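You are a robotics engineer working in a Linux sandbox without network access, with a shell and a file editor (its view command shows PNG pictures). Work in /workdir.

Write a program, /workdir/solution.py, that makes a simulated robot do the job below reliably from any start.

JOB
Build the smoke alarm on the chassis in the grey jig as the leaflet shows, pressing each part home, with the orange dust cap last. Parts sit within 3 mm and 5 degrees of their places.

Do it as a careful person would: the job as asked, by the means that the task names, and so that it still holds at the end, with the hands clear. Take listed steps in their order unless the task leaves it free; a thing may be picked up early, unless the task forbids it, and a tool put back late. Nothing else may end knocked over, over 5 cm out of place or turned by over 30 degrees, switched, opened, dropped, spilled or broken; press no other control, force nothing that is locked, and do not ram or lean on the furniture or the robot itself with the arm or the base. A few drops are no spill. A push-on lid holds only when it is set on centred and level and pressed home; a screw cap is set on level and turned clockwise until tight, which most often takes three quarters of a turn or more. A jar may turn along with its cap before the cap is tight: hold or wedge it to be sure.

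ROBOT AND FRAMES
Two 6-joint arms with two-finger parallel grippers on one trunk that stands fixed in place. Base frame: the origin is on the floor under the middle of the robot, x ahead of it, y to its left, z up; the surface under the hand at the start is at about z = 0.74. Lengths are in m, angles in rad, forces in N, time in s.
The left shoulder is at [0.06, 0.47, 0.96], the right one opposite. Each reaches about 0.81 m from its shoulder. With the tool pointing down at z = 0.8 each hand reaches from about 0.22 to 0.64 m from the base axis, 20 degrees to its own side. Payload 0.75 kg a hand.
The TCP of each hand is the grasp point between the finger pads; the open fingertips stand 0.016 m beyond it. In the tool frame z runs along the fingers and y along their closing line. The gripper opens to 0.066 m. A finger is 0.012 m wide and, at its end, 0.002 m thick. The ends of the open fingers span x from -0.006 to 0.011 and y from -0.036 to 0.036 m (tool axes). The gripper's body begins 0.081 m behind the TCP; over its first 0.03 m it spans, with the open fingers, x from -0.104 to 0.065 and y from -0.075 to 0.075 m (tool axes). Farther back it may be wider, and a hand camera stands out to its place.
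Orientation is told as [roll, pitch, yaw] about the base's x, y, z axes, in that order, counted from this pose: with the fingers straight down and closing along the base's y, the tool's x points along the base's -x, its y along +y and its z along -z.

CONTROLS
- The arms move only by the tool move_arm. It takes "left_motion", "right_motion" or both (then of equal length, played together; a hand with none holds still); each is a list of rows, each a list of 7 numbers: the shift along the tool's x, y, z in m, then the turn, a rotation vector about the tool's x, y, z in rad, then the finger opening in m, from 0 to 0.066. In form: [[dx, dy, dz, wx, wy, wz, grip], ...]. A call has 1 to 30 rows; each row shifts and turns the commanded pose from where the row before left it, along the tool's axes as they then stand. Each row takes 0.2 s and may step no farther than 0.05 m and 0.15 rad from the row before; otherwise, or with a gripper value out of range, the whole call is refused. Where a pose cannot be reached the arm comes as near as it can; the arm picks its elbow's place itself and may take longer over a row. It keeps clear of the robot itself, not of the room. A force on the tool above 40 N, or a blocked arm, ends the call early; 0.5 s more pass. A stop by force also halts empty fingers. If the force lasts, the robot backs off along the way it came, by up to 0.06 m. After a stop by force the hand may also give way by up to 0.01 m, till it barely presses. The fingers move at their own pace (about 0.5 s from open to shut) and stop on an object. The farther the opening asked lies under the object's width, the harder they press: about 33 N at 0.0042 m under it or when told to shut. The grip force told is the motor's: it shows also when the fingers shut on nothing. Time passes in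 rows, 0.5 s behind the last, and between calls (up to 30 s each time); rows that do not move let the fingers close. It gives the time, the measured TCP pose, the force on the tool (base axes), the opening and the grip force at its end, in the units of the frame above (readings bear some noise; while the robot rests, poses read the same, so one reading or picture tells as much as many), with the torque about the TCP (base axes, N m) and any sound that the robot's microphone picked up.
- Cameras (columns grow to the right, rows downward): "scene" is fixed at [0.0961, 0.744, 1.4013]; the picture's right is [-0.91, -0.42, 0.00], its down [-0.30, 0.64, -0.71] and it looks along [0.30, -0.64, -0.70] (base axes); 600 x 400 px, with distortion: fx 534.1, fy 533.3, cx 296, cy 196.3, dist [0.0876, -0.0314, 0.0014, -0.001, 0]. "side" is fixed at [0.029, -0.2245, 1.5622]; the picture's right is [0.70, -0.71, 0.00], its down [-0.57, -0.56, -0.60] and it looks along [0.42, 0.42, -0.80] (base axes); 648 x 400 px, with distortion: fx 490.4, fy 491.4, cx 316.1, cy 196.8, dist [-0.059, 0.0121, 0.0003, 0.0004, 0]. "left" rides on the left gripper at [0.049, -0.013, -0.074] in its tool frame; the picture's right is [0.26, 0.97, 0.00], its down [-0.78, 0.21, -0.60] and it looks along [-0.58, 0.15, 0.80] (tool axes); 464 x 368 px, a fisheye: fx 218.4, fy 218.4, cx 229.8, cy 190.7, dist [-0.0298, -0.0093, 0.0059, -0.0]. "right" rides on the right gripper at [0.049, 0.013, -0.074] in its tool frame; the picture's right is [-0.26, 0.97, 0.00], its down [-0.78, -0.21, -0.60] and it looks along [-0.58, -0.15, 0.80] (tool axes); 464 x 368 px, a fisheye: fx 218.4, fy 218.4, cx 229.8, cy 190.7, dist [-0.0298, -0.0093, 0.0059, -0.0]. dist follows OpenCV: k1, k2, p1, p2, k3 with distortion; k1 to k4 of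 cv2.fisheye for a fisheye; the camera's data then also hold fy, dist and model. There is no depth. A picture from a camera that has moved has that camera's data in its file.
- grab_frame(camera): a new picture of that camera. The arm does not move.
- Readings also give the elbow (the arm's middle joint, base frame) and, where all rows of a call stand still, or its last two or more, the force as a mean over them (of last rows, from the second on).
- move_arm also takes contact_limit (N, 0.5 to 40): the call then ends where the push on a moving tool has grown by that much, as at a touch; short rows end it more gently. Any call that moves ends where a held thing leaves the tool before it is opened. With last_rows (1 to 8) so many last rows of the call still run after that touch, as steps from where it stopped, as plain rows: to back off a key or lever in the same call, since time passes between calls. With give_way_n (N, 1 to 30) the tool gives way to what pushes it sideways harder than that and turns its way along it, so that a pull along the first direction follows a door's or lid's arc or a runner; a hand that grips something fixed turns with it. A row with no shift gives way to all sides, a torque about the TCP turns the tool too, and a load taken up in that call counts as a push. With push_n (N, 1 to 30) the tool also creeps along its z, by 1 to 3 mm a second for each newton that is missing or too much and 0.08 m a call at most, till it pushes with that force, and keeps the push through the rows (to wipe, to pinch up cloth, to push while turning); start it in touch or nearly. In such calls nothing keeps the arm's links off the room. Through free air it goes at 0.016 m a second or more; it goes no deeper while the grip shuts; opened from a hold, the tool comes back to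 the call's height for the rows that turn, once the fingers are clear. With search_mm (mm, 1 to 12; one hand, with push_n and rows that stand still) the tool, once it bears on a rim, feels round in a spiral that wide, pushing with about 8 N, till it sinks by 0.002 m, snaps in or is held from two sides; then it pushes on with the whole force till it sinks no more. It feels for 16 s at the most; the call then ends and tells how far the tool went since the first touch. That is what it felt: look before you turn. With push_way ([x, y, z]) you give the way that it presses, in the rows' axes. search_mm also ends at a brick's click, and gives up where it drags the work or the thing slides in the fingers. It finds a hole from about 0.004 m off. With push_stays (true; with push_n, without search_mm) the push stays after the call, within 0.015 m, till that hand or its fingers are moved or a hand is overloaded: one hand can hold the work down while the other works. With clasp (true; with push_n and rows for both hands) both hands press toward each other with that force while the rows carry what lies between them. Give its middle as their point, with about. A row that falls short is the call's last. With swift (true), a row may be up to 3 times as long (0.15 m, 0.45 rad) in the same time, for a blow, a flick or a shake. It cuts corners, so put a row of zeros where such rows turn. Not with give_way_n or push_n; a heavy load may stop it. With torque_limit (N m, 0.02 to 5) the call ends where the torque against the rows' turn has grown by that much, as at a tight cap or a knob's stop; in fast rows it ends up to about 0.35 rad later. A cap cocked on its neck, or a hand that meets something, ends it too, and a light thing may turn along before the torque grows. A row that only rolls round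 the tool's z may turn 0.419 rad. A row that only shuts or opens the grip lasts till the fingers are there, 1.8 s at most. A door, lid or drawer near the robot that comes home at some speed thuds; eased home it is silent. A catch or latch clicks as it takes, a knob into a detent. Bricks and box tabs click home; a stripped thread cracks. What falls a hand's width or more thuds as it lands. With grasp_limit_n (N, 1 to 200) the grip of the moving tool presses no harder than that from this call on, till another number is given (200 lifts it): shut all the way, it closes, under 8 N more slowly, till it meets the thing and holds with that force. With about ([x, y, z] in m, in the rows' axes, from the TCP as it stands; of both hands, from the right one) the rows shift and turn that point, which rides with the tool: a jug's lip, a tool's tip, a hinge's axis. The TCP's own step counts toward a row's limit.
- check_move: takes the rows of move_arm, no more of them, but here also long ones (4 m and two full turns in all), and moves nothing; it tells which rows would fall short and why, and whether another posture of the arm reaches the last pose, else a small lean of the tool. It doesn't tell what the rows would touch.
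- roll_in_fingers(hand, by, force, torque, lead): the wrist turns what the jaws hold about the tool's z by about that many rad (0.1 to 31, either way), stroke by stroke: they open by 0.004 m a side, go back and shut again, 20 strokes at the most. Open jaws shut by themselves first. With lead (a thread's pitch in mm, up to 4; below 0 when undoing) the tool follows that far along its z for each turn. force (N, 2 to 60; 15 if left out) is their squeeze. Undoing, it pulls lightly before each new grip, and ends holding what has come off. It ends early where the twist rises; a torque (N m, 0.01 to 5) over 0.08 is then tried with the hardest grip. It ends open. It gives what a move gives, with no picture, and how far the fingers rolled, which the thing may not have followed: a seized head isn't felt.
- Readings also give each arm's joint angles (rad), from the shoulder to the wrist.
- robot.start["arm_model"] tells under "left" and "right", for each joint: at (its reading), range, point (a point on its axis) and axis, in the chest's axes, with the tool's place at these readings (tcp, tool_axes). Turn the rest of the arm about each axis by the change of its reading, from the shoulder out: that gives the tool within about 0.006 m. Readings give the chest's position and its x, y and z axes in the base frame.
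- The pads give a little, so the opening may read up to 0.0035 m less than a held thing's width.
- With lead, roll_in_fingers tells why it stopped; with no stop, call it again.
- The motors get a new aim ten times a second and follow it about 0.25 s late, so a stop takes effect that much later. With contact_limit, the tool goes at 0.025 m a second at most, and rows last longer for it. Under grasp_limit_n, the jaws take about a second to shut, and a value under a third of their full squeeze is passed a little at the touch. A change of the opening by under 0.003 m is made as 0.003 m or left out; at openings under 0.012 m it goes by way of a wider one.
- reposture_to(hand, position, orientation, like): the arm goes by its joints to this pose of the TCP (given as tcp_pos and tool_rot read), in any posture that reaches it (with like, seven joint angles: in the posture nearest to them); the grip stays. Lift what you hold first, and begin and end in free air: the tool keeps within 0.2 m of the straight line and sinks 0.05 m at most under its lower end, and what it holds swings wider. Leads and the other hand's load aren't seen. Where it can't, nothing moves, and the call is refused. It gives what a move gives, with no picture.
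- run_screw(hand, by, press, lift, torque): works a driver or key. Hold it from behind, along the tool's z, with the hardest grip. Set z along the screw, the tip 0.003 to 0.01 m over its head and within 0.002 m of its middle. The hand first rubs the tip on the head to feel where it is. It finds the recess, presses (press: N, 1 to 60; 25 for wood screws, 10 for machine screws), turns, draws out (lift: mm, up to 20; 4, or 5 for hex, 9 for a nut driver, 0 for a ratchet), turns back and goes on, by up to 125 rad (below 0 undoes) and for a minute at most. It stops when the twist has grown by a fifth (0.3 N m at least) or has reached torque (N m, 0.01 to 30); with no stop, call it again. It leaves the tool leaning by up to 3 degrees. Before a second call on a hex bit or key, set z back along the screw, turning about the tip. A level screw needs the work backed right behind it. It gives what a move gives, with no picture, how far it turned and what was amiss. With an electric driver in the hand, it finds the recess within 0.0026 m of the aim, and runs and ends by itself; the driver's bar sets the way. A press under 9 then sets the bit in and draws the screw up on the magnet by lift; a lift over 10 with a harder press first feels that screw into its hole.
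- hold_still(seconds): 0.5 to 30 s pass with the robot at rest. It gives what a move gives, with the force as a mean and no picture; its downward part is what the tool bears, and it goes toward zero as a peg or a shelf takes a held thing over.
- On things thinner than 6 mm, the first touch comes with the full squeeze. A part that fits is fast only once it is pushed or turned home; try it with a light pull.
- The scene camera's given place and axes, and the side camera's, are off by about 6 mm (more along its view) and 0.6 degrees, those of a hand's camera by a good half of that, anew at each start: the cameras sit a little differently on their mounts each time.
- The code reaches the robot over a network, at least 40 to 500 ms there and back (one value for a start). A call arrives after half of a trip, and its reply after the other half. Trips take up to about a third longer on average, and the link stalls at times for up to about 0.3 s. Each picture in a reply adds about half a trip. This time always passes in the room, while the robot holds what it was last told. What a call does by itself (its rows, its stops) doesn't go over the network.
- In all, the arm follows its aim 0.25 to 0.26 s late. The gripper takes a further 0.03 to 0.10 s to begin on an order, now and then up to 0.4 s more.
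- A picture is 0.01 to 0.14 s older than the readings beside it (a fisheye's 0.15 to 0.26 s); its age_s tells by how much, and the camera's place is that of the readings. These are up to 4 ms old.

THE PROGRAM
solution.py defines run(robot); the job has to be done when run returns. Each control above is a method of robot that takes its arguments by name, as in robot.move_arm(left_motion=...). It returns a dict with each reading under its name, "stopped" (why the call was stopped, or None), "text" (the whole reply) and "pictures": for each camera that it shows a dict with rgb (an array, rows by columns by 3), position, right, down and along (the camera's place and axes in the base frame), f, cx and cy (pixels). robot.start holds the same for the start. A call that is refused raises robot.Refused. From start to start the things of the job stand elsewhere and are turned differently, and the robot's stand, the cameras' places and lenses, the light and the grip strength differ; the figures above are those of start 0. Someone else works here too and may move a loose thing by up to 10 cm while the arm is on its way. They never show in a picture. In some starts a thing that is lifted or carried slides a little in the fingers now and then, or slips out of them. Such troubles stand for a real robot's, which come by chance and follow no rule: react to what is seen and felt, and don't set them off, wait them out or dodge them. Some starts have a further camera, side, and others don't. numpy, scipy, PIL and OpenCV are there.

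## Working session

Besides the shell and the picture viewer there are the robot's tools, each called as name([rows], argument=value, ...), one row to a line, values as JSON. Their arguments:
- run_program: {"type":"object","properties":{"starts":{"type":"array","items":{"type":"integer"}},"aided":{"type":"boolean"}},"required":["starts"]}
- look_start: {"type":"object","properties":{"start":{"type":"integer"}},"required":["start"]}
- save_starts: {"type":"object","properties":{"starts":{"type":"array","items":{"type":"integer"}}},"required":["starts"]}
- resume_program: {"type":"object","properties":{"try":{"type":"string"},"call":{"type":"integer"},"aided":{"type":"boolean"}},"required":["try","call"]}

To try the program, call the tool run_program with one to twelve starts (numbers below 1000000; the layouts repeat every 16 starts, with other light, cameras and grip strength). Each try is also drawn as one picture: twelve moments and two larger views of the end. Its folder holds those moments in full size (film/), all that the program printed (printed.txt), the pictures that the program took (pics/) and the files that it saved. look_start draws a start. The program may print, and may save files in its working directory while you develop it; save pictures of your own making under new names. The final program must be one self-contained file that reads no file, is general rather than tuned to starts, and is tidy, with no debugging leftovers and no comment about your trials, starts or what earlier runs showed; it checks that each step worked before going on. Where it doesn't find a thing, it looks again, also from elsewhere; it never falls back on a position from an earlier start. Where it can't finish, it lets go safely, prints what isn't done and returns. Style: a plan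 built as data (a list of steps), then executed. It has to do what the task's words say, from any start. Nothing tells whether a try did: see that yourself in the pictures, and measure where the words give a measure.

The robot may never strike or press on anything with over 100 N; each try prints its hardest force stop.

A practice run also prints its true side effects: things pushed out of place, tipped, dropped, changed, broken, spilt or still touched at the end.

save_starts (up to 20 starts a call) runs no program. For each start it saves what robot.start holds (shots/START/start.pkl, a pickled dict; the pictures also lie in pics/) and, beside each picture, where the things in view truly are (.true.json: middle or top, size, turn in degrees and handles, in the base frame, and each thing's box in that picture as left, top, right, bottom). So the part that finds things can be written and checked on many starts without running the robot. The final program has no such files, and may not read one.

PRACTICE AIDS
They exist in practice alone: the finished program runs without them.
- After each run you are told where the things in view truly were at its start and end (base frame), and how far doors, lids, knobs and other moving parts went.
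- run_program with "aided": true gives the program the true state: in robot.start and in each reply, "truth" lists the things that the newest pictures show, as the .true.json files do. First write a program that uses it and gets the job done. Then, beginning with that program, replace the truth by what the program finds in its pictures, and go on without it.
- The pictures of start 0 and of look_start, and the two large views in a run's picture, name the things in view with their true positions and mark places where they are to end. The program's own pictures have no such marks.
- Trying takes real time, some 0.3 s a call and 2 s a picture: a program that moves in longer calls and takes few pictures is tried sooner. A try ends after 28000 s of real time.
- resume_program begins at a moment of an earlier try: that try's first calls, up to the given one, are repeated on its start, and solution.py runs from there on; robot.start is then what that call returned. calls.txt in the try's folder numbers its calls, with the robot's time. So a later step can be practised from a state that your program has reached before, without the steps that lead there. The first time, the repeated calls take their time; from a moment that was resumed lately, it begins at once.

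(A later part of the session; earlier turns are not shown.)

View /workdir/v/a.png

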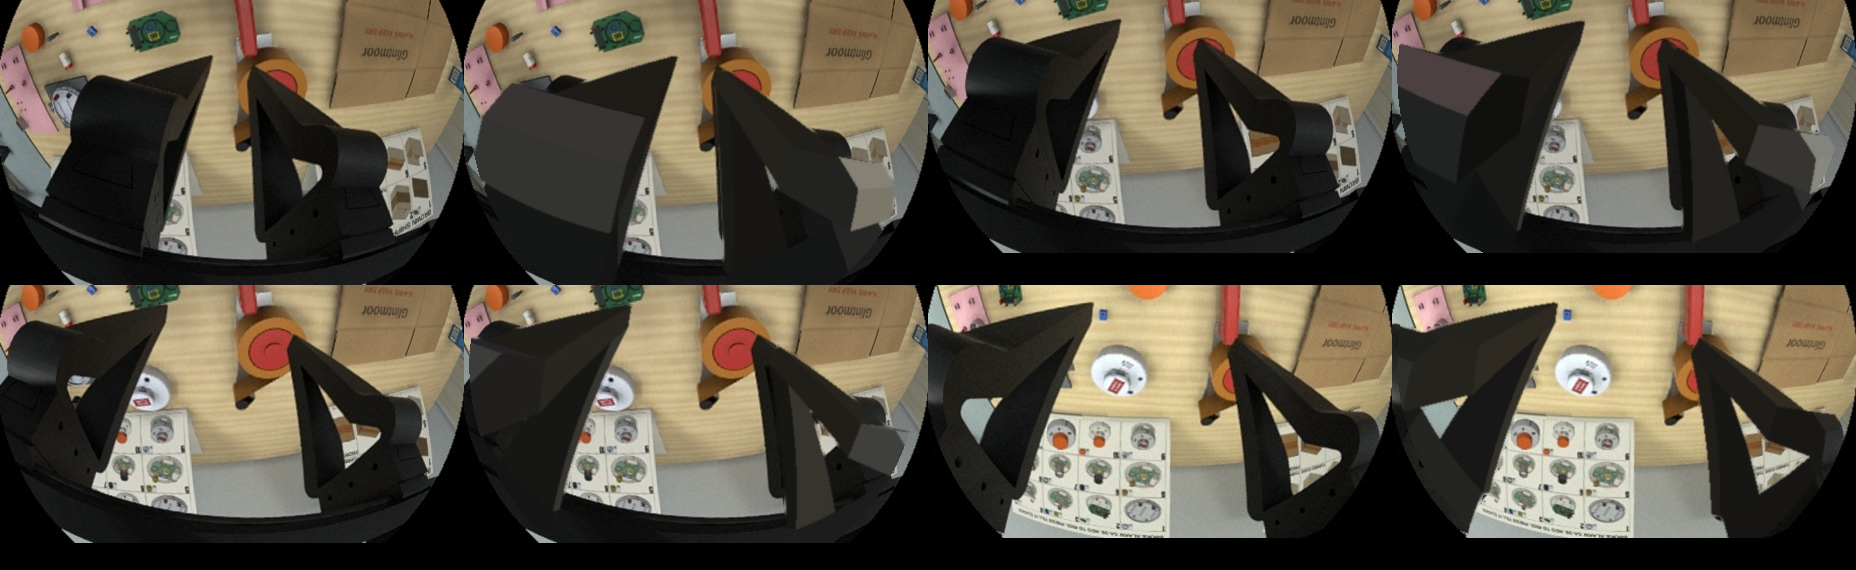

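```bash
cd /workdir && wc -l src/*.py && cat src/a_geometry.py src/b_vision.py
```

```text
  152 src/a_geometry.py
  397 src/b_vision.py
  174 src/c_models.py
  216 src/d_world.py
  229 src/e_hand.py
  144 src/f_planner.py
  122 src/g_survey.py
   93 src/h_bench.py
  152 src/i_scout.py
  352 src/j_fitter.py
 2031 total
import contextlib
import functools
import itertools
from dataclasses import dataclass, field

import cv2
import numpy as np
from scipy.spatial import ConvexHull
from scipy.spatial.transform import Rotation

cv2.setNumThreads(1)

# ---------------------------------------------------------------- geometry

MM = 1e-3
DEG = np.pi / 180
UP = np.array([0.0, 0.0, 1.0])
DOWN = np.diag([-1.0, 1.0, -1.0])
TABLE = 0.74
OPEN = 0.066


def turn(axis, angle):
    """Rotation about one coordinate axis; takes arrays of angles too."""
    angle = np.asarray(angle, float)
    i, j = (axis + 1) % 3, (axis + 2) % 3
    R = np.zeros(angle.shape + (3, 3))
    R[..., axis, axis] = 1
    R[..., i, i] = R[..., j, j] = np.cos(angle)
    R[..., j, i] = np.sin(angle)
    R[..., i, j] = -np.sin(angle)
    return R


def rx(angle):
    return turn(0, angle)


def ry(angle):
    return turn(1, angle)


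def rz(angle):
    return turn(2, angle)


def expm(vector):
    return cv2.Rodrigues(np.asarray(vector, float))[0]


def logm(R):
    return Rotation.from_matrix(R).as_rotvec()


def norm(vector):
    return np.linalg.norm(vector, axis=-1)


def angle_between(a, b):
    return np.arctan2(norm(np.cross(a, b)), np.dot(a, b))


def swing(a, b):
    """The smallest rotation that takes direction a to direction b."""
    axis = np.cross(a, b)
    if norm(axis) < 1e-9:
        axis = np.cross(a, [0.6, 0.48, 0.64])
    return expm(axis / norm(axis) * angle_between(a, b))


def frame(R=np.eye(3), p=(0, 0, 0)):
    R, p = np.asarray(R), np.asarray(p)
    T = np.zeros(np.broadcast_shapes(R.shape[:-2], p.shape[:-1]) + (4, 4))
    T[..., :3, :3], T[..., :3, 3], T[..., 3, 3] = R, p, 1
    return T


def inv(T):
    return frame(T[:3, :3].T, -T[:3, :3].T @ T[:3, 3])


def apply(T, points):
    return np.asarray(points) @ T[:3, :3].T + T[:3, 3]


def shifted(T, by):
    return frame(p=by) @ T


def raised(T, by):
    return shifted(T, by * UP)


def moved(T, step, pivot):
    """T after a step of three shifts and three turns about the pivot."""
    R = expm(step[3:])
    return frame(R, pivot + step[:3] - R @ pivot) @ T


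def step_to(T, origin, pivot):
    """The step about the pivot that takes origin to T."""
    D = T @ inv(origin)
    return np.r_[apply(D, pivot) - pivot, logm(D[:3, :3])]


def spread(metres, degrees):
    """Covariance of a pose from one or three deviations of place and of turn."""
    return np.diag(np.r_[np.ones(3) * metres, np.ones(3) * degrees * DEG] ** 2)


# ---------------------------------------------------------------- kinematics

SIDE = {"left": -1, "right": 1}
UPPER_ARM = np.array([0.05955, 0.0, 0.3])
FOREARM = 0.3
WRIST_TO_TCP = 0.1997
WRIST_AXES = np.array([[0.0, 0, 1], [0, 1, 0], [-1, 0, 0]])


def shoulder(side):
    return np.array([0.06, -SIDE[side] * 0.47, 0.96])


def forward(side, q):
    """The TCP for joint angles: waist, shoulder, elbow, forearm, wrist, roll."""
    upper = rz(q[0]) @ ry(q[1])
    fore = upper @ ry(q[2] - np.pi / 2)
    R = fore @ rx(q[3]) @ ry(q[4]) @ rx(q[5]) @ WRIST_AXES
    return frame(R, shoulder(side) + upper @ UPPER_ARM + FOREARM * fore[:, 0] + WRIST_TO_TCP * R[:, 2])


def inverse(side, T, longest=1.0):
    """Joint angles for one or many TCP poses, and the wrist's distance from the shoulder."""
    wrist = T[..., :3, 3] - WRIST_TO_TCP * T[..., :3, 2] - shoulder(side)
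    reach, upper, crook = np.minimum(norm(wrist), longest), norm(UPPER_ARM), np.arctan2(UPPER_ARM[0], UPPER_ARM[2])
    lift = np.arccos(np.clip((upper ** 2 + reach ** 2 - FOREARM ** 2) / (2 * upper * reach), -1, 1))
    bend = np.arccos(np.clip((upper ** 2 + FOREARM ** 2 - reach ** 2) / (2 * upper * FOREARM), -1, 1))
    waist = np.arctan2(wrist[..., 1], wrist[..., 0])
    pitch = np.arccos(wrist[..., 2] / norm(wrist)) - lift - crook
    elbow = np.pi - bend + crook
    M = np.swapaxes(rz(waist) @ ry(pitch + elbow - np.pi / 2), -1, -2) @ T[..., :3, :3] @ WRIST_AXES.T
    return np.stack([waist, pitch, elbow, np.arctan2(M[..., 1, 0], -M[..., 2, 0]),
                     np.arccos(np.clip(M[..., 0, 0], -1, 1)), np.arctan2(M[..., 0, 1], M[..., 0, 2])], -1), reach


def jacobian(pose_at, at, pivot):
    """Steps about the pivot for a unit change of each argument of pose_at."""
    base, columns = inv(pose_at(at)), []
    for nudge in np.eye(len(at)) * 1e-6:
        D = pose_at(at + nudge) @ base
        columns.append(np.r_[apply(D, pivot) - pivot, D[2, 1], D[0, 2], D[1, 0]] / 1e-6)
    return np.array(columns).T
from a_geometry import *  # dev

# ---------------------------------------------------------------- cameras and drawing


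class Lens:
    """Projection of one camera."""

    def __init__(self, picture):
        self.fisheye = picture.get("model") == "fisheye"
        self.focal = np.array([picture["f"], picture.get("fy", picture["f"])])
        self.centre = np.array([picture["cx"], picture["cy"]])
        self.k = np.r_[picture.get("dist", []), np.zeros(5)]
        self.size = picture["rgb"].shape[1::-1]
        self.grids = {}
        self.clear = self.rays(1)[2] > (np.cos(1.07) if self.fisheye else 0)

    def distort(self, xy):
        k, x, y = self.k, xy[..., 0], xy[..., 1]
        r2 = np.minimum(x * x + y * y, 3 if self.fisheye else 1)
        if self.fisheye:
            return xy * (1 + r2 * (k[0] + r2 * (k[1] + r2 * (k[2] + r2 * k[3]))))[..., None]
        scale = 1 + r2 * (k[0] + r2 * (k[1] + r2 * k[4]))
        return np.stack([x * scale + 2 * k[2] * x * y + k[3] * (r2 + 2 * x * x),
                         y * scale + 2 * k[3] * x * y + k[2] * (r2 + 2 * y * y)], -1)

    def project(self, X):
        r = norm(X[..., :2]) + 1e-12
        scale = np.arctan2(r, X[..., 2]) / r if self.fisheye else 1 / np.maximum(X[..., 2], 1e-3)
        return self.centre + self.focal * self.distort(X[..., :2] * scale[..., None])

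    def unproject(self, pixels):
        xy = seen = (pixels - self.centre) / self.focal
        for _ in range(6):
            xy = xy + seen - self.distort(xy)
        r = norm(xy)[..., None] + 1e-12
        angle = r if self.fisheye else np.arctan(r)
        return np.concatenate([xy / r * np.sin(angle), np.cos(angle)], -1)

    def rays(self, fine):
        """Ray directions, fine by fine to a pixel."""
        if fine not in self.grids:
            grid = np.meshgrid(*[(np.arange(n * fine) + 0.5) / fine - 0.5 for n in self.size])
            self.grids[fine] = np.ascontiguousarray(self.unproject(np.stack(grid, -1)).transpose(2, 0, 1), np.float32)
        return self.grids[fine]

    def window(self, X, margin, within=None):
        """Pixel box round the points, or None if they are out of view."""
        x0, y0, x1, y1 = within or (0, 0, *self.size)
        pixels = self.project(X)
        low = np.floor(pixels.min(0) - margin).astype(int)
        high = np.ceil(pixels.max(0) + margin + 1).astype(int)
        box = max(low[0], x0), max(low[1], y0), min(high[0], x1), min(high[1], y1)
        return box if box[2] > box[0] and box[3] > box[1] else None

    def flow(self, X, pivot):
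        """Pixel motion of points for each part of a step about the pivot."""
        pixels = self.project(X)
        shift = np.stack([(self.project(X + 1e-5 * axis) - pixels) / 1e-5 for axis in np.eye(3)], -1)
        return np.concatenate([shift, np.cross((X - pivot)[:, None], shift)], -1)


class Convex:
    """A convex solid from its corners in mm."""

    def __init__(self, corners, colour):
        corners = np.array(corners, float) * MM
        planes = ConvexHull(corners).equations
        planes = planes[np.unique(planes.round(4) + 0.0, axis=0, return_index=True)[1]]
        self.normals, self.offsets = planes[:, :3].astype(np.float32), -planes[:, 3]
        self.colours = [colour] * len(planes)
        self.points = np.unique(((corners[:, None] + corners) / 2).reshape(-1, 3), axis=0)

    def hits(self, eye, rays):
        gap = (self.offsets - self.normals @ eye).astype(np.float32)
        front = np.flatnonzero(gap < 0)
        if len(front):
            nearness = self.normals @ rays / gap[:, None]
            entry = nearness[front].min(0)
            hit = np.flatnonzero(entry > np.maximum(nearness[gap >= 0].max(0), 0))
            face = front[nearness[:, hit][front].argmin(0)]
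            yield hit, 1 / entry[hit], face, self.normals[face].T


class Lathe:
    """A profile of (r, z) in mm turned about z, solid on its left, with one colour a segment."""

    def __init__(self, profile, colours, at=(0, 0, 0), R=np.eye(3), holes=(), arc=None):
        self.profile = np.array(profile, np.float32) * MM
        self.colours = colours if isinstance(colours, list) else [colours] * (len(profile) - 1)
        self.at, self.R, self.holes, self.arc = np.array(at) * MM, R, np.array(holes) * MM, arc
        angles = np.arange(16) * np.pi / 8 if arc is None else np.linspace(-arc, arc, 5)
        ring = [(r * np.cos(a), r * np.sin(a), z) for a in angles for r, z in self.profile]
        self.points = np.unique(np.array(ring) @ R.T + self.at, axis=0)

    def hits(self, eye, rays):
        ex, ey, ez = (self.R.T @ (eye - self.at)).astype(np.float32)
        dx, dy, dz = self.R.T.astype(np.float32) @ rays
        aa, bb, cc = dx * dx + dy * dy, ex * dx + ey * dy, ex * ex + ey * ey
        for face, ((r0, z0), (r1, z1)) in enumerate(zip(self.profile, self.profile[1:])):
            if z0 == z1:
                if (ez - z0) * (r0 - r1) <= 0:
                    continue
                t = (z0 - ez) / dz
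                level, low, high = cc + t * (2 * bb + t * aa), min(r0, r1) ** 2, max(r0, r1) ** 2
            else:
                slope = (r1 - r0) / (z1 - z0)
                e = r0 + slope * (ez - z0)
                a, b = aa - slope * slope * dz * dz, bb - slope * e * dz
                t = (-b - np.sign(z1 - z0) * np.sqrt(b * b - a * (cc - e * e))) / a
                level, low, high = ez + t * dz, min(z0, z1), max(z0, z1)
            hit = np.flatnonzero((t > 0) & (level >= low) & (level <= high))
            t = t[hit]
            x, y = ex + t * dx[hit], ey + t * dy[hit]
            keep = np.abs(np.arctan2(y, x)) < self.arc if self.arc else np.ones(len(hit), bool)
            for hx, hy, radius in self.holes:
                keep &= np.hypot(x - hx, y - hy) > radius
            hit, t, x, y = hit[keep], t[keep], x[keep], y[keep]
            length = np.hypot(r1 - r0, z1 - z0)
            out = (z1 - z0) / length / (np.hypot(x, y) + 1e-9)
            normals = np.stack([x * out, y * out, np.full(len(hit), (r0 - r1) / length)])
            yield hit, t, np.full(len(hit), face), self.R @ normals


class Canvas:
    """Depth, face and shade of solids drawn into a window of a picture."""

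    def __init__(self, view, window, fine, under=None):
        self.view, self.window, self.fine = view, window, fine
        shape = (window[3] - window[1]) * fine, (window[2] - window[0]) * fine
        self.depth = under.depth.copy() if under else np.full(shape, 9, np.float32)
        self.face = under.face.copy() if under else np.zeros(shape, np.int32)
        self.shade = under.shade.copy() if under else np.ones(shape, np.float32)
        self.colours = list(under.colours) if under else [(0, 0, 0)]

    def draw(self, bodies):
        """Bodies are pairs of solids and their pose in the camera's frame."""
        lens, fine, (x0, y0) = self.view.lens, self.fine, self.window[:2]
        index = np.arange(self.depth.size).reshape(self.depth.shape)
        depth, face, shade = self.depth.ravel(), self.face.ravel(), self.shade.ravel()
        for solids, T in bodies:
            back = inv(T)
            light = back[:3, :3] @ self.view.up
            for solid in solids:
                first = len(self.colours)
                self.colours += solid.colours
                box = lens.window(apply(T, solid.points), 2, self.window)
                if box is None:
                    continue
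                a, b, c, d = np.array(box) * fine
                rays = back[:3, :3].astype(np.float32) @ lens.rays(fine)[:, b:d, a:c].reshape(3, -1)
                cells = index[b - y0 * fine:d - y0 * fine, a - x0 * fine:c - x0 * fine].ravel()
                with np.errstate(divide="ignore", invalid="ignore"):
                    for hit, t, faces, normals in solid.hits(back[:3, 3], rays):
                        nearer = t < depth[cells[hit]]
                        at = cells[hit][nearer]
                        depth[at], face[at] = t[nearer], first + faces[nearer]
                        shade[at] = np.maximum(0.62 + 0.38 * light @ normals[:, nearer], 0.4)
        return self

    def crop(self, image):
        x0, y0, x1, y1 = self.window
        return image[y0:y1, x0:x1]

    def sample(self, layer):
        return layer[self.fine // 2::self.fine, self.fine // 2::self.fine]

    def soften(self, layer):
        """A finely drawn layer as the lens would show it."""
        if self.fine > 1:
            layer = cv2.resize(layer, None, fx=1 / self.fine, fy=1 / self.fine, interpolation=cv2.INTER_AREA)
        return blur(layer, SHARPNESS)

    def dyed(self, ground):
        """The faces' colours. A plain number stands for metal that mirrors that share of its surroundings."""
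        return np.array([np.multiply(c, ground) if np.isscalar(c) else c for c in self.colours], np.float32)

    def image(self, colours):
        return self.soften(np.take(colours, self.face, axis=0) * self.shade[..., None])

    def light(self, colours):
        return self.soften(np.take(linear(colours), self.face, axis=0) * self.shade[..., None] ** GAMMA)

    def cover(self, first=1):
        return self.soften((self.face >= first).astype(np.float32))


SHARPNESS = 0.7
GAMMA = 2.2


def blur(image, sigma):
    return cv2.GaussianBlur(image, (0, 0), sigma)


def band(image, sigma):
    return blur(image, sigma) - blur(image, 2.5 * sigma + 2.5)


def linear(image):
    return (image / 100) ** GAMMA


def contrast(light, sigma):
    """Band-passed light, scaled like grey levels. Edges stay in place however soft the lens is."""
    level = blur(light, 2.5 * sigma + 2.5)
    return (blur(light, sigma) - level) * (100 / GAMMA) * (level + 0.02) ** (1 / GAMMA - 1)


def slopes(image):
    gx, gy = cv2.Scharr(image, -1, 1, 0, scale=1 / 32), cv2.Scharr(image, -1, 0, 1, scale=1 / 32)
    return gx, gy, (gx * gx + gy * gy).sum(-1)


def disc(radius):
    return cv2.getStructuringElement(cv2.MORPH_ELLIPSE, (2 * int(radius) + 1,) * 2)


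def points_of(solids):
    return np.vstack([solid.points for solid in solids])


# ---------------------------------------------------------------- matching models to pictures

COARSE = (2.5, 5, 0.002)
MEDIUM = (1.2, 3, 0.02)
FINE = (0.5, 2, 0.2)


@dataclass
class Fit:
    """A model's pose in a camera's frame, what the picture tells of it, and how well it matches."""
    pose: np.ndarray
    information: np.ndarray = field(default_factory=lambda: np.zeros((6, 6)))
    edges: float = 0.0
    colour: float = 0.0
    pull: np.ndarray = None

    @property
    def score(self):
        return max(self.edges, 0) * max(self.colour, 0)


class Matcher:
    """Fits one model to a picture, with other models in front of it and behind it."""

    def __init__(self, view, solids, middle, pose, others, margin, axis):
        self.view, self.solids, self.middle, self.axis = view, solids, middle, axis
        self.points = points_of(solids)
        window = view.lens.window(apply(pose, self.points), margin)
        self.visible = (window is not None and min(window[2] - window[0], window[3] - window[1]) > 12
                        and view.lens.clear[window[1]:window[3], window[0]:window[2]].any())
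        if self.visible:
            fine = 1 if (window[2] - window[0]) * (window[3] - window[1]) > 22000 else 2
            self.behind = Canvas(view, window, fine).draw(others)
            self.first = len(self.behind.colours)
            self.real = self.behind.crop(view.rgb).astype(np.float32)
            self.light = linear(self.real)
            self.valid = self.behind.crop(view.lens.clear)
            self.inside = cv2.erode(self.valid.astype(np.uint8), np.ones((7, 7)), borderValue=0) > 0

    def drawn(self, pose):
        return Canvas(self.view, self.behind.window, self.behind.fine, self.behind).draw([(self.solids, pose)])

    def backdrop(self, cover, reach):
        """The picture with everything that is modelled painted over from its surroundings."""
        free = (cv2.dilate(cover, disc(reach - 1)) < 0.03) & self.valid
        weight = free.astype(np.float32)
        kept = self.real * weight[..., None]
        mean = kept.sum((0, 1)) / weight.sum() if free.any() else self.real.mean((0, 1))
        sigma = 1 + 0.6 * reach
        filled = (blur(kept, sigma) + 1e-4 * mean) / (blur(weight, sigma) + 1e-4)[..., None]
        return np.where(free[..., None], self.real, filled)

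    def paint(self, canvas, reach, freedom):
        """The light that the picture should show, with each face's colour adapted to it."""
        cover = canvas.cover()
        self.ground = self.backdrop(cover, reach)
        ground = self.ground * (1 - cover)[..., None]
        rest = (self.real - ground) * self.valid[..., None]
        colours = canvas.dyed(np.median(self.ground[self.valid], 0))
        image = canvas.image(colours) * self.valid[..., None]
        gain = (rest * image).sum((0, 1)) / ((image * image).sum((0, 1)) + 1e-3)
        gain = np.clip(np.clip(gain, 0.85 * gain.mean(), 1.15 * gain.mean()), 0.5, 1.7)
        self.nominal = colours = colours * gain
        image *= gain
        faces, shade = canvas.sample(canvas.face).ravel(), (canvas.sample(canvas.shade) * self.valid).ravel()
        area = np.bincount(faces, shade * shade, len(colours))[:, None]
        for again in (True, False):
            missing = blur(rest - image, SHARPNESS).reshape(-1, 3)
            pull = np.stack([np.bincount(faces, channel * shade, len(colours)) for channel in missing.T], 1)
            change = (pull + (self.nominal - colours) / freedom) / (area + 1 / freedom)
            colours = np.clip(colours + change, 0, 400).astype(np.float32)
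            colours[0] = 0
            if again:
                image = canvas.image(colours) * self.valid[..., None]
        self.adapted = colours
        return self.lit(canvas)

    def lit(self, canvas):
        light = linear(self.ground) * (1 - canvas.cover())[..., None] + canvas.light(self.adapted)
        return np.where(self.valid[..., None], np.maximum(light, 0), self.light)

    def slide(self, pose, reach):
        """Shifts the model across the picture to where it matches best."""
        lens = self.view.lens
        window = lens.window(apply(pose, self.points), 6)
        if window is None:
            return pose, 0.0
        canvas = Canvas(self.view, window, 1).draw([(self.solids, pose)])
        shown = (canvas.face > 0) & canvas.crop(lens.clear)
        if shown.sum() < 10:
            return pose, 0.0
        x0, y0, x1, y1 = self.behind.window
        hidden = self.behind.sample(self.behind.depth) < np.median(canvas.depth[shown]) - 0.01
        usable = cv2.erode((self.valid & ~hidden).astype(np.uint8), np.ones((5, 5)))
        if not usable.any():
            return pose, 0.0
        ground = np.median(self.real[usable > 0], 0)
        picture = np.zeros((lens.size[1] + 2 * reach, lens.size[0] + 2 * reach, 3), np.float32)
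        picture[y0 + reach:y1 + reach, x0 + reach:x1 + reach] = (
            band(np.where(usable[..., None] > 0, self.real, ground), 1.0) * usable[..., None])
        picture = picture[window[1]:window[3] + 2 * reach, window[0]:window[2] + 2 * reach]
        near = cv2.dilate(shown.astype(np.float32), np.ones((7, 7)))
        model = canvas.image(canvas.dyed(ground)) + ground * (1 - canvas.cover())[..., None]
        model = band(model, 1.0) * near[..., None]
        power = (model * model).sum() + 1e-3
        energy = np.maximum(cv2.matchTemplate((picture * picture).sum(-1), near, cv2.TM_CCORR), 0)
        match = cv2.matchTemplate(picture, model, cv2.TM_CCORR) / np.sqrt(power * (energy + 0.1 * power))
        best = np.array(np.unravel_index(match.argmax(), match.shape)[::-1]) - reach
        pixel = np.argwhere(shown).mean(0)[::-1] + window[:2]
        before, after = lens.unproject(np.array([pixel, pixel + best]))
        return shifted(pose, (after - before) * np.median(canvas.depth[shown])), float(match.max())

    def align(self, pose, expected, covariance, levels):
        """Moves the model until its edges lie on those of the picture."""
        lens, fit = self.view.lens, Fit(pose)
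        corner, prior, pivot = self.behind.window[:2], np.linalg.inv(covariance), apply(expected, self.middle)
        levels, repeats = list(levels), 6
        while levels:
            sigma, reach, freedom = levels[0]
            start = pose
            canvas = self.drawn(start)
            model, real = contrast(self.paint(canvas, reach, freedom), sigma), contrast(self.light, sigma)
            gx, gy, strength = slopes(model)
            foreign = slopes(contrast(self.lit(self.behind), sigma))[2] * (1 - canvas.cover(self.first)) ** 2
            depth, kernel = canvas.sample(canvas.depth), disc(2 + 1.3 * sigma)
            mine = canvas.sample(canvas.face) >= self.first
            own = cv2.erode(np.where(mine, depth, 9).astype(np.float32), kernel)
            other = cv2.erode(np.where(mine, 9, depth).astype(np.float32), kernel)
            v, u = np.nonzero((own < other) & self.inside & (strength > (1 + sigma) ** -2 + 4 * foreign))
            if len(u) < 12:
                return Fit(pose)
            stride = max(1, len(u) // 3000)
            v, u = v[::stride], u[::stride]
            distance = np.where(mine & (depth < own + 0.004), depth, own)[v, u]
            X = (lens.rays(1)[:, v + corner[1], u + corner[0]] * distance).T.astype(float)
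            flow = lens.flow(X, pivot)
            if self.axis is not None:
                axis = start[:3, :3] @ self.axis
                flow[..., 3:] -= (flow[..., 3:] @ axis)[..., None] * axis
            J = gx[v, u][:, :, None] * flow[:, None, 0] + gy[v, u][:, :, None] * flow[:, None, 1]
            wanted = model[v, u]
            for _ in range(6):
                pixels = (lens.project(apply(pose @ inv(start), X)) - corner).astype(np.float32)
                seen = cv2.remap(real, pixels[:, :1], pixels[:, 1:], cv2.INTER_LINEAR, None, cv2.BORDER_REPLICATE)[:, 0]
                error = ((seen - wanted) ** 2).sum(1)
                noise = np.median(error) + 1
                weight = stride / (1 + error / (4 * noise + 0.5 * strength[v, u])) / (13 * noise * (1 + sigma) ** 2)
                weighted = (J * weight[:, None, None]).reshape(-1, 6).T
                information = weighted @ J.reshape(-1, 6)
                pull = weighted @ (wanted - seen).ravel() - prior @ step_to(pose, expected, pivot)
                step = np.linalg.solve(information + prior, pull)
                pose = moved(pose, step, pivot)
                if np.abs(flow[::10] @ step).max() < 0.03:
                    break
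            fit = Fit(pose, information, likeness(seen, wanted))
            if repeats and np.percentile(norm(pixels - np.c_[u, v]), 90) > 0.2 + 0.6 * sigma:
                repeats -= 1
            else:
                levels.pop(0)
        fit.colour = self.colour_match(canvas)
        return fit

    def colour_match(self, canvas):
        """How well the model's own colours explain what differs from a picture without it."""
        mine = (canvas.cover(self.first) > 0.5) & self.valid
        if not mine.any():
            return 0.0
        without = self.behind.image(self.adapted) + self.ground * (1 - self.behind.cover())[..., None]
        model = canvas.image(self.nominal) + self.ground * (1 - canvas.cover())[..., None]
        seen, wanted = (self.real - without)[mine], (model - without)[mine]
        return likeness(seen, wanted) * min(1.0, 1.5 * np.linalg.norm(seen) / (np.linalg.norm(wanted) + 1e-6))


def likeness(a, b):
    return float((a * b).sum() / np.sqrt((a * a).sum() * (b * b).sum() + 1e-6))
```

```bash
cd /workdir && cat src/c_models.py src/d_world.py
```

```text
from b_vision import *  # dev

# ---------------------------------------------------------------- the things of the job, in mm

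WHITE, GREY, DARK, BLACK = (175, 172, 182), (66, 68, 72), (48, 50, 54), (30, 31, 35)
RED, ORANGE, YELLOW, BRASS = (145, 28, 28), (200, 85, 25), (175, 140, 30), (165, 125, 30)
GREEN, BLUE, STEEL = (32, 82, 52), (35, 70, 155), (170, 170, 170)
WOOD, PINK = (165, 148, 108), (170, 122, 140)


def prism(outline, z0, z1, colour):
    return Convex([(x, y, z) for x, y in outline for z in (z0, z1)], colour)


def block(x, y, width, depth, z0, z1, colour):
    return prism([(x + i * width / 2, y + j * depth / 2) for i in (-1, 1) for j in (-1, 1)], z0, z1, colour)


def rod(x, y, radius, z0, z1, colour):
    return Lathe([(0, z0), (radius, z0), (radius, z1), (0, z1)], colour, (x, y, 0))


def tube(x, y, inner, outer, z0, z1, colour):
    return Lathe([(inner, z0), (outer, z0), (outer, z1), (inner, z1), (inner, z0)], colour, (x, y, 0))


def chassis_solids():
    return [
        block(0, 0, 124.9, 114.9, 0, 7.8, GREY), block(0, 0, 164, 24.3, 0, 4, GREY),
        rod(-72.2, 0, 4.3, 4, 6.5, STEEL), rod(72.2, 0, 4.3, 4, 6.5, STEEL),
        Lathe([(50.5, 14.3), (50.5, 17.4), (47, 17.4), (47, 23.8), (44.1, 23.8), (44.1, 17.9), (0, 17.9)], WHITE),
        *[block(x, 0, 4.1, 40, 17, 20.6, WHITE) for x in (-32, 0, 28)],
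        *[block(x, 29.75, 5.4, 2.7, 17, 23.7, WHITE) for x in (-21, 15)],
        Lathe([(3.1, 17), (3.1, 24.2), (0.8, 26.9), (0, 26.9)], WHITE, (34.5, 22.4, 0)),
        tube(-19.55, -33.85, 3.4, 5, 17, 29.2, [DARK, DARK, GREY, (22, 22, 24)]),
        tube(19.55, -33.85, 3.4, 5, 17, 29.2, [RED, RED, (165, 40, 38), (65, 10, 10)]),
        *[rod(x, -33.85, 3.4, 17.9, 18.4, BLACK) for x in (-19.55, 19.55)],
        block(0, -48.85, 3.7, 3.7, 14.3, 17.6, RED)]


def board_solids():
    outline = [(-39.5, -17.2), (-39.5, 17), (-31.4, 27.3), (22.1, 27.3), (39.8, 10.1), (39.8, -17.2),
               (31.8, -27.3), (-31.5, -27.3)]
    chips = [(-13.7, 23.3, 5.6, 2.7), (8.1, 23.7, 7.7, 2.5), (-11.7, -23.5, 8.4, 4), (4.1, -23.8, 3.5, 2.8),
             (14, -22.9, 4.6, 4.8)]
    solids = [prism(outline, 0, 1.6, GREEN), tube(0, 0, 17.5, 19.3, 1, 3.2, BLACK),
              tube(30.3, 0, 8.4, 9.5, 1, 5.4, BLACK), block(-30.2, 0, 12, 36.4, 1, 2.7, DARK),
              block(-30.2, 18.9, 10.4, 0.9, 1, 14.5, RED), block(-30.2, -18.9, 10.4, 0.9, 1, 14.5, STEEL)]
    solids += [block(-30.2 + x, y, 2.2, 3.5, 1, 7.8, BLACK) for x in (-9.8, 9.8) for y in (-10.9, 10.9)]
    solids += [block(*chip, 1, 3.8, DARK) for chip in chips]
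    for y, colour in ((-6.74, YELLOW), (6.74, BLUE)):
        for side in (-1, 1):
            solids += [block(side * 6.95, y, 1.6, 11.5, 1, 5.5, colour),
                       block(0, y + side * 5, 12.3, 1.6, 1, 5.5, colour)]
    return solids


def optic_solids(colour):
    return [block(0, 0, 12, 8, 0, 16, colour),
            Lathe([(0, -4.1), (2.1, -4.1), (2.1, 4.1), (0, 4.1)], (18, 18, 20), (0, 0, 11), rx(np.pi / 2))]


def cover_solids():
    holes = [(-19.7, -33.8, 5.4), (19.5, -33.8, 4)]
    return [
        Lathe([(50.5, 0), (50.5, 24.6), (48.7, 27.7), (23.8, 29.7)], WHITE, holes=holes),
        Lathe([(23.8, 29.7), (23.8, 47.4), (21.7, 49), (0, 49)], WHITE),
        block(0, 0, 33.9, 18.8, 48, 49.1, (130, 45, 48)), block(0, -50.1, 3.8, 1.2, 0.7, 19.8, RED),
        *[block(0, y, 22.8, 4.5, 48, 49.15, (165, 100, 105)) for y in (-3.4, 3.4)],
        *[Lathe([(r, 28), (r, 26.5), (r, 15), (0, 15)], [WHITE, BLACK, BLACK], (x, y, 0)) for x, y, r in holes],
        *[Lathe([(r + 0.6, 29.8), (r - 0.6, 29.8)], BLACK, arc=14 * DEG) for r in (32.9, 36.3, 39.8)]]


def holder_solids():
    shaded = (120, 80, 92)
    solids = [block(0, 0, 124, 236, 0, 6, PINK)]
    solids += [block(x, y, 2.5, 3.5, 6, 15, shaded) for x in (21, 41) for y in (18, 39)]
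    for x in (-31, 31):
        solids += [tube(x, -30.5, 3.5, 5.7, 6, 13.8, [shaded, shaded, PINK, DARK]), rod(x, -30.5, 3.5, 6, 6.2, DARK)]
        solids += [block(x + i * 7.7, -87, 2, 13.4, 6, 11, shaded) for i in (-1, 1)]
        solids += [block(x, -87 + i * 5.7, 17.4, 2, 6, 11, shaded) for i in (-1, 1)]
    return solids


def cup_solids(radius, inner, height, colours):
    """A round part that is open at the bottom."""
    return [Lathe([(0, height - 2), (inner, height - 2), (inner, 0), (radius, 0), (radius, height), (0, height)],
                  colours)]


def finger_solids(gap):
    """Both fingers in the hand's frame, whose origin lies between the very tips."""
    pieces = [[(-5, 0, 2), (5, 0, 2), (16.4, -54.1, 18.8), (7.2, -59.4, 20.4), (0, -14.9, 6.6)],
              [(-5, 0, 2), (0, 0, 2), (0.5, -14.9, 6.6), (-24.7, -72.9, 24.7), (-29.7, -70.8, 24)],
              [(16.4, -54.1, 18.8), (24.4, -63.7, 19.8), (24.7, -71, 18.5), (19.9, -76.5, 18.5), (18, -67, 18.5),
               (7.2, -59.4, 18.8)],
              [(-23.7, -72.9, 18.5), (16.8, -72.9, 18.5), (-23.7, -96, 18.5), (16.8, -96, 18.5)]]
    inner = gap / MM / 2 + 0.2
    return [Convex([(x, side * (inner - 0.096 * z + out), z) for x, z, thick in piece for out in (0, thick)],
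                   (30, 29, 29)) for piece in pieces for side in (-1, 1)]


ON_SIDE, ON_BACK, ON_HEAD = np.eye(3)
STANDING = -ON_HEAD
ROUND_RESTS = STANDING, ON_BACK, ON_HEAD
BOX_RESTS = ON_BACK, STANDING, ON_SIDE, ON_HEAD
ROUND = 48


@dataclass
class Pinch:
    """A way to close on a part: along which of its axes, on what width and about which point."""
    axis: int
    width: float
    point: tuple

    def __post_init__(self):
        self.width, self.point = self.width * MM, np.array(self.point) * MM
        self.opening = min(self.width + 16 * MM, OPEN)


@dataclass(eq=False)
class Kind:
    """A sort of part: how it looks and rests, and where the fingers take it."""
    name: str
    solids: list
    rests: tuple = (STANDING,)
    pinches: tuple = ()
    symmetry: int = 1

    def __post_init__(self):
        self.round = self.symmetry == ROUND
        self.points = points_of(self.solids)
        self.middle = (self.points.min(0) + self.points.max(0)) / 2
        self.radius = norm(self.points - self.middle).max()

    def resting(self, down, yaw, place=(0, 0), support=TABLE):
        """The pose with that side down on a level support."""
        R = rz(yaw) @ swing(down, -UP)
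        height = ((self.points - self.middle) @ down).max()
        return frame(R, np.r_[place[:2], support + height] - R @ self.middle)

    def alike(self, pose):
        """The poses that are all one to the part."""
        return pose @ frame(rz(np.arange(0, 360, 360 / self.symmetry) * DEG))

    def ways_to_rest(self, place=(0, 0), support=TABLE, step=30):
        yaws = np.arange(0, 360, 15 if self.radius > 0.04 else step) * DEG
        return [self.resting(down, yaw, place, support) for down in self.rests
                for yaw in (yaws[:1] if self.round and down[2] else yaws)]


OPTIC_PINCHES = Pinch(0, 12, (0, -0.8, 10)), Pinch(1, 8, (0, 0, 10.5)), Pinch(2, 16, (0, -0.8, 8))
CHASSIS = Kind("chassis", chassis_solids())
HOLDER = Kind("parts holder", holder_solids())
REST = Kind("board rest", [block(0, 0, 100, 40, 0, 4, PINK)] + [block(x, 0, 8, 40, 4, 14, PINK) for x in (-26, 26)])
BOARD = Kind("circuit board", board_solids(), pinches=(Pinch(1, 38.7, (-30.2, 0, 8)),))
SENSOR = Kind("yellow sensor", optic_solids(YELLOW), BOX_RESTS, OPTIC_PINCHES, 2)
EMITTER = Kind("blue emitter", optic_solids(BLUE), BOX_RESTS, OPTIC_PINCHES, 2)
CELL = Kind("cell", [Lathe([(0, -16.6), (8, -16.6), (8, 8.3), (8, 15.9), (2.3, 15.9), (2.3, 17), (0, 17)],
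                           [(190, 190, 192)] * 2 + [RED] * 2 + [STEEL] * 2)],
            (ON_BACK, STANDING), (Pinch(1, 16, (0, 0, 0)), Pinch(2, 33.6, (0, 0, 0.2))), ROUND)
HORN = Kind("horn", [Lathe([(0, 0), (8, 0), (8, 14), (2, 14), (0, 14)], [BRASS] * 3 + [BLACK])],
            ROUND_RESTS, (Pinch(1, 16, (0, 0, 8.5)), Pinch(2, 14, (0, 0, 7))), ROUND)
CHAMBER = Kind("smoke chamber", cup_solids(17, 15.5, 25.7, [(15, 15, 16)] * 2 + [BLACK, (20, 20, 22), (40, 41, 46)]),
               ROUND_RESTS, (Pinch(1, 34, (0, 0, 16)),), ROUND)
SCREEN = Kind("insect screen", [tube(0, 0, 17.5, 19, 0, 19, [(135,) * 3, 0.95, (135,) * 3, 0.8])],
              (STANDING, ON_BACK), (Pinch(1, 38, (0, 0, 13)),), ROUND)
PIPE = Kind("light pipe", [rod(0, 0, 2.9, 0, 31, (165, 30, 28))],
            (STANDING, ON_BACK), (Pinch(1, 5.8, (0, 0, 21)),), ROUND)
PLUNGER = Kind("test plunger", [Lathe([(0, 0), (3, 0), (3, 12.4), (4.5, 12.4), (4.5, 32), (0, 32)], GREY)],
               ROUND_RESTS, (Pinch(1, 9, (0, 0, 22)),), ROUND)
COVER = Kind("cover", cover_solids(), pinches=(Pinch(1, 47.6, (0, 0, 39)),))
CAP = Kind("dust cap", cup_solids(27, 24.5, 20.8, ORANGE), ROUND_RESTS, (Pinch(1, 54, (0, 0, 11)),), ROUND)
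from c_models import *  # dev

# ---------------------------------------------------------------- what is known, and how well


class Belief:
    """One Kalman filter over the errors of the arms and the poses of the things."""

    def __init__(self):
        self.covariance = np.zeros((0, 0))
        self.members = []

    def join(self, member, covariance):
        n, m = len(self.covariance), len(covariance)
        self.covariance = np.pad(self.covariance, (0, m))
        member.slot = slice(n, n + m)
        self.members.append(member)
        self.reset(member, covariance)

    def reset(self, member, covariance):
        self.covariance[member.slot], self.covariance[:, member.slot] = 0, 0
        self.covariance[member.slot, member.slot] = covariance

    def widen(self, member, covariance):
        self.covariance[member.slot, member.slot] += covariance

    def rows(self, *blocks):
        """A measurement's Jacobian from pairs of a member and its block."""
        J = np.zeros((6, len(self.covariance)))
        for member, part in blocks:
            J[:, member.slot] += part
        return J

    def doubt(self, J):
        return J @ self.covariance @ J.T

    def surprise(self, J, information, pull):
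        """The squared distance, in deviations, of a measurement from what was expected."""
        residual = np.linalg.lstsq(information, pull, rcond=1e-9)[0]
        return residual @ np.linalg.solve(np.eye(6) + information @ self.doubt(J), pull)

    def update(self, J, information, pull):
        """Takes in a measurement given as its information and that times its residual."""
        gain = self.covariance @ J.T @ np.linalg.inv(np.eye(6) + information @ self.doubt(J))
        change = gain @ pull
        self.covariance = self.covariance - gain @ information @ J @ self.covariance
        self.covariance = (self.covariance + self.covariance.T) / 2
        for member in self.members:
            member.correct(change[member.slot])


class Thing:
    """A rigid thing. Its pose is in the base frame, or in the camera's frame of the hand that holds it."""

    def __init__(self, belief, kind):
        self.belief, self.kind, self.name = belief, kind, kind.name
        self.solids = kind.solids
        self.pose = self.holder = None
        self.fitted = self.identified = False
        belief.join(self, spread(0.1, 30))

    @property
    def middle(self):
        return apply(self.pose, self.kind.middle)

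    def put(self, pose, covariance, holder=None):
        if self.kind.symmetry == 2 and not holder:
            pose = min(self.kind.alike(pose), key=lambda twin: twin[2, 0] + twin[2, 1])
        self.pose, self.holder = pose, holder
        self.belief.reset(self, covariance)

    def correct(self, change):
        if self.pose is not None:
            self.pose = moved(self.pose, change, self.middle)

    def tie(self, carrier, pose, covariance):
        """Takes the thing as fixed to its carrier, at about that pose."""
        self.put(pose, spread(0.1, 30))
        lever = jacobian(lambda step: moved(carrier.pose, step, carrier.middle), np.zeros(6), self.middle)
        self.belief.update(self.belief.rows((self, np.eye(6)), (carrier, -lever)), np.linalg.inv(covariance), np.zeros(6))

    def world_pose(self):
        return self.holder.camera() @ self.pose if self.holder else self.pose

    def nearest_rest(self):
        """The nearest way of resting: the side that is down, and the rotation that lays it level."""
        R = self.pose[:3, :3]
        if self.kind.round:
            below = R.T @ -UP
            R = R @ rz(np.arctan2(-below[0], below[1]))
        down = min(self.kind.rests, key=lambda side: (R @ side)[2])
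        return down, swing(R @ down, -UP)

    def rest_on(self, supports, limit=14):
        """Takes the thing as lying level on one of the supports, if what was seen allows it."""
        down, level = self.nearest_rest()
        height = ((self.kind.points - self.kind.middle) @ down).max()
        J, information = self.belief.rows((self, np.eye(6))), np.diag([0, 0, 0.3 * MM, 0.4 * DEG, 0.4 * DEG, 0])
        information[information > 0] **= -2
        pulls = [information @ np.r_[0, 0, z + height - self.middle[2], logm(level)] for z in supports]
        pull = min(pulls, key=lambda pull: self.belief.surprise(J, information, pull))
        trace("rest", self.name, [self.belief.surprise(J, information, p) for p in pulls], (self.middle[2] - height - TABLE) / MM, logm(level) / DEG)  # dev
        if self.belief.surprise(J, information, pull) > limit:
            return False
        self.belief.update(J, information, pull)
        return True


class View:
    """A picture with its lens and, from a hand's camera, that hand."""
    lenses = {}

    def __init__(self, picture, hand=None):
        key = picture["f"], picture["cx"], picture["cy"], picture["rgb"].shape
        if key not in View.lenses:
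            View.lenses[key] = Lens(picture)
        self.lens, self.rgb, self.hand = View.lenses[key], picture["rgb"], hand
        axes = np.array([picture["right"], picture["down"], picture["along"]]).T
        self.stated = frame(Rotation.from_matrix(axes).as_matrix(), picture["position"])
        if hand:
            self.joints = inverse(hand.side, self.stated @ inv(hand.mount))[0]
            self.fingers = finger_solids(hand.gap)

    @property
    def camera(self):
        return self.hand.camera(self.joints) if self.hand else self.stated

    @property
    def up(self):
        return self.camera[2, :3]

    def sight(self, point):
        return (point - self.camera[:3, 3]) / norm(point - self.camera[:3, 3])

    def sees(self, thing):
        return thing.pose is not None and thing.holder in (None, self.hand)

    def pose_of(self, thing):
        return thing.pose if thing.holder else inv(self.camera) @ thing.pose

    def rows(self, thing):
        """How the thing's pose in this picture depends on what is not known exactly."""
        if thing.holder:
            return thing.belief.rows((thing, np.eye(6)))
        into_camera = np.kron(np.eye(2), self.camera[:3, :3].T)
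        arm = jacobian(lambda errors: self.hand.camera(self.joints, errors), self.hand.errors, thing.middle)
        return thing.belief.rows((thing, into_camera), (self.hand, -into_camera @ arm))

    def matcher(self, thing, pose, others, margin):
        bodies = [(other.solids, self.pose_of(other)) for other in others if other is not thing and self.sees(other)]
        if thing is not self.hand.fingers:
            bodies.append((self.fingers, self.hand.fingers.pose))
        return Matcher(self, thing.solids, thing.kind.middle, pose, bodies, margin, UP if thing.kind.round else None)

    def match(self, thing, others=(), leeway=0):
        """Fits the thing near where it is expected."""
        expected = self.pose_of(thing)
        doubt = thing.belief.doubt(self.rows(thing)) + leeway
        pixels = self.lens.focal[0] / norm(apply(expected, thing.kind.middle)) * np.sqrt(
            np.trace(doubt[:3, :3]) / 2 + np.trace(doubt[3:, 3:]) * thing.kind.radius ** 2 / 4)
        reach = int(min(3 * pixels + 2, 70))
        matcher = self.matcher(thing, expected, others, 12 + reach)
        if not matcher.visible:
            return Fit(expected)
        start = matcher.slide(expected, reach)[0] if pixels > 5 and not thing.holder else expected
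        levels = [COARSE] * int(pixels > 3) + [MEDIUM, FINE]
        covariance = 4 * doubt + spread(0.5 * MM, 0.5)
        fit = matcher.align(start, expected, covariance, levels)
        fit.pull = (fit.information + np.linalg.inv(covariance)) @ step_to(
            fit.pose, expected, apply(expected, thing.kind.middle))
        trace_fit(self, thing, matcher, fit, expected, pixels, others, doubt)  # dev
        return fit

    def evidence(self, thing, fit):
        """A fit as a measurement, trusted no more than the thing's size in the picture warrants."""
        sight = apply(fit.pose, thing.kind.middle)
        distance = norm(sight)
        size = self.lens.focal[0] * thing.kind.radius / distance
        floor = spread(0.0012 * distance, (0.45 / size + 0.002) / DEG)
        floor[:3, :3] += np.outer(sight, sight) * (0.25 / size + 0.003) ** 2
        floor[3:, 3:] += (np.eye(3) - np.outer(sight, sight) / distance ** 2) * (35 / size ** 2) ** 2
        soften = np.linalg.inv(np.eye(6) + fit.information @ floor * (4 if thing is self.hand.held else 1))
        return self.rows(thing), soften @ fit.information, soften @ fit.pull

    def surprise(self, thing, fit):
        return thing.belief.surprise(*self.evidence(thing, fit))

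    def accept(self, thing, fit):
        thing.belief.update(*self.evidence(thing, fit))

    def observe(self, thing, others=(), least=0.45):
        """Refines the thing's pose from this picture; tells whether it was there."""
        fit = self.match(thing, others)
        if fit.score >= least:
            self.accept(thing, fit)
        return fit.score >= least

    def recognise(self, thing, place, others, reach, support=TABLE):
        """The best fit of the thing about a place, in any way that it can rest."""
        poses = [inv(self.camera) @ pose for pose in thing.kind.ways_to_rest(place, support)]
        pixels = int(min(reach * self.lens.focal[0] / norm(apply(poses[0], thing.kind.middle)), 90))
        matcher = self.matcher(thing, poses[0], others, 25 + pixels)
        tries = [matcher.slide(pose, pixels) for pose in poses] if matcher.visible else []
        fits = [Fit(poses[0])]
        for pose, _ in sorted(tries, key=lambda found: -found[1])[:4]:
            matcher = self.matcher(thing, pose, others, 16)
            if matcher.visible:
                fits.append(matcher.align(pose, pose, spread(6 * MM, 15), [COARSE, MEDIUM, FINE]))
        trace("  recognise", thing.name, [(f.edges, f.colour) for f in fits[1:]])  # dev
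        return max(fits, key=lambda fit: fit.score)

    def adopt(self, thing, fit):
        """Takes a fit as all that is known of the thing."""
        thing.put(self.camera @ fit.pose, spread(40 * MM, 12))
        fit.pull = np.zeros(6)
        self.accept(thing, fit)
```

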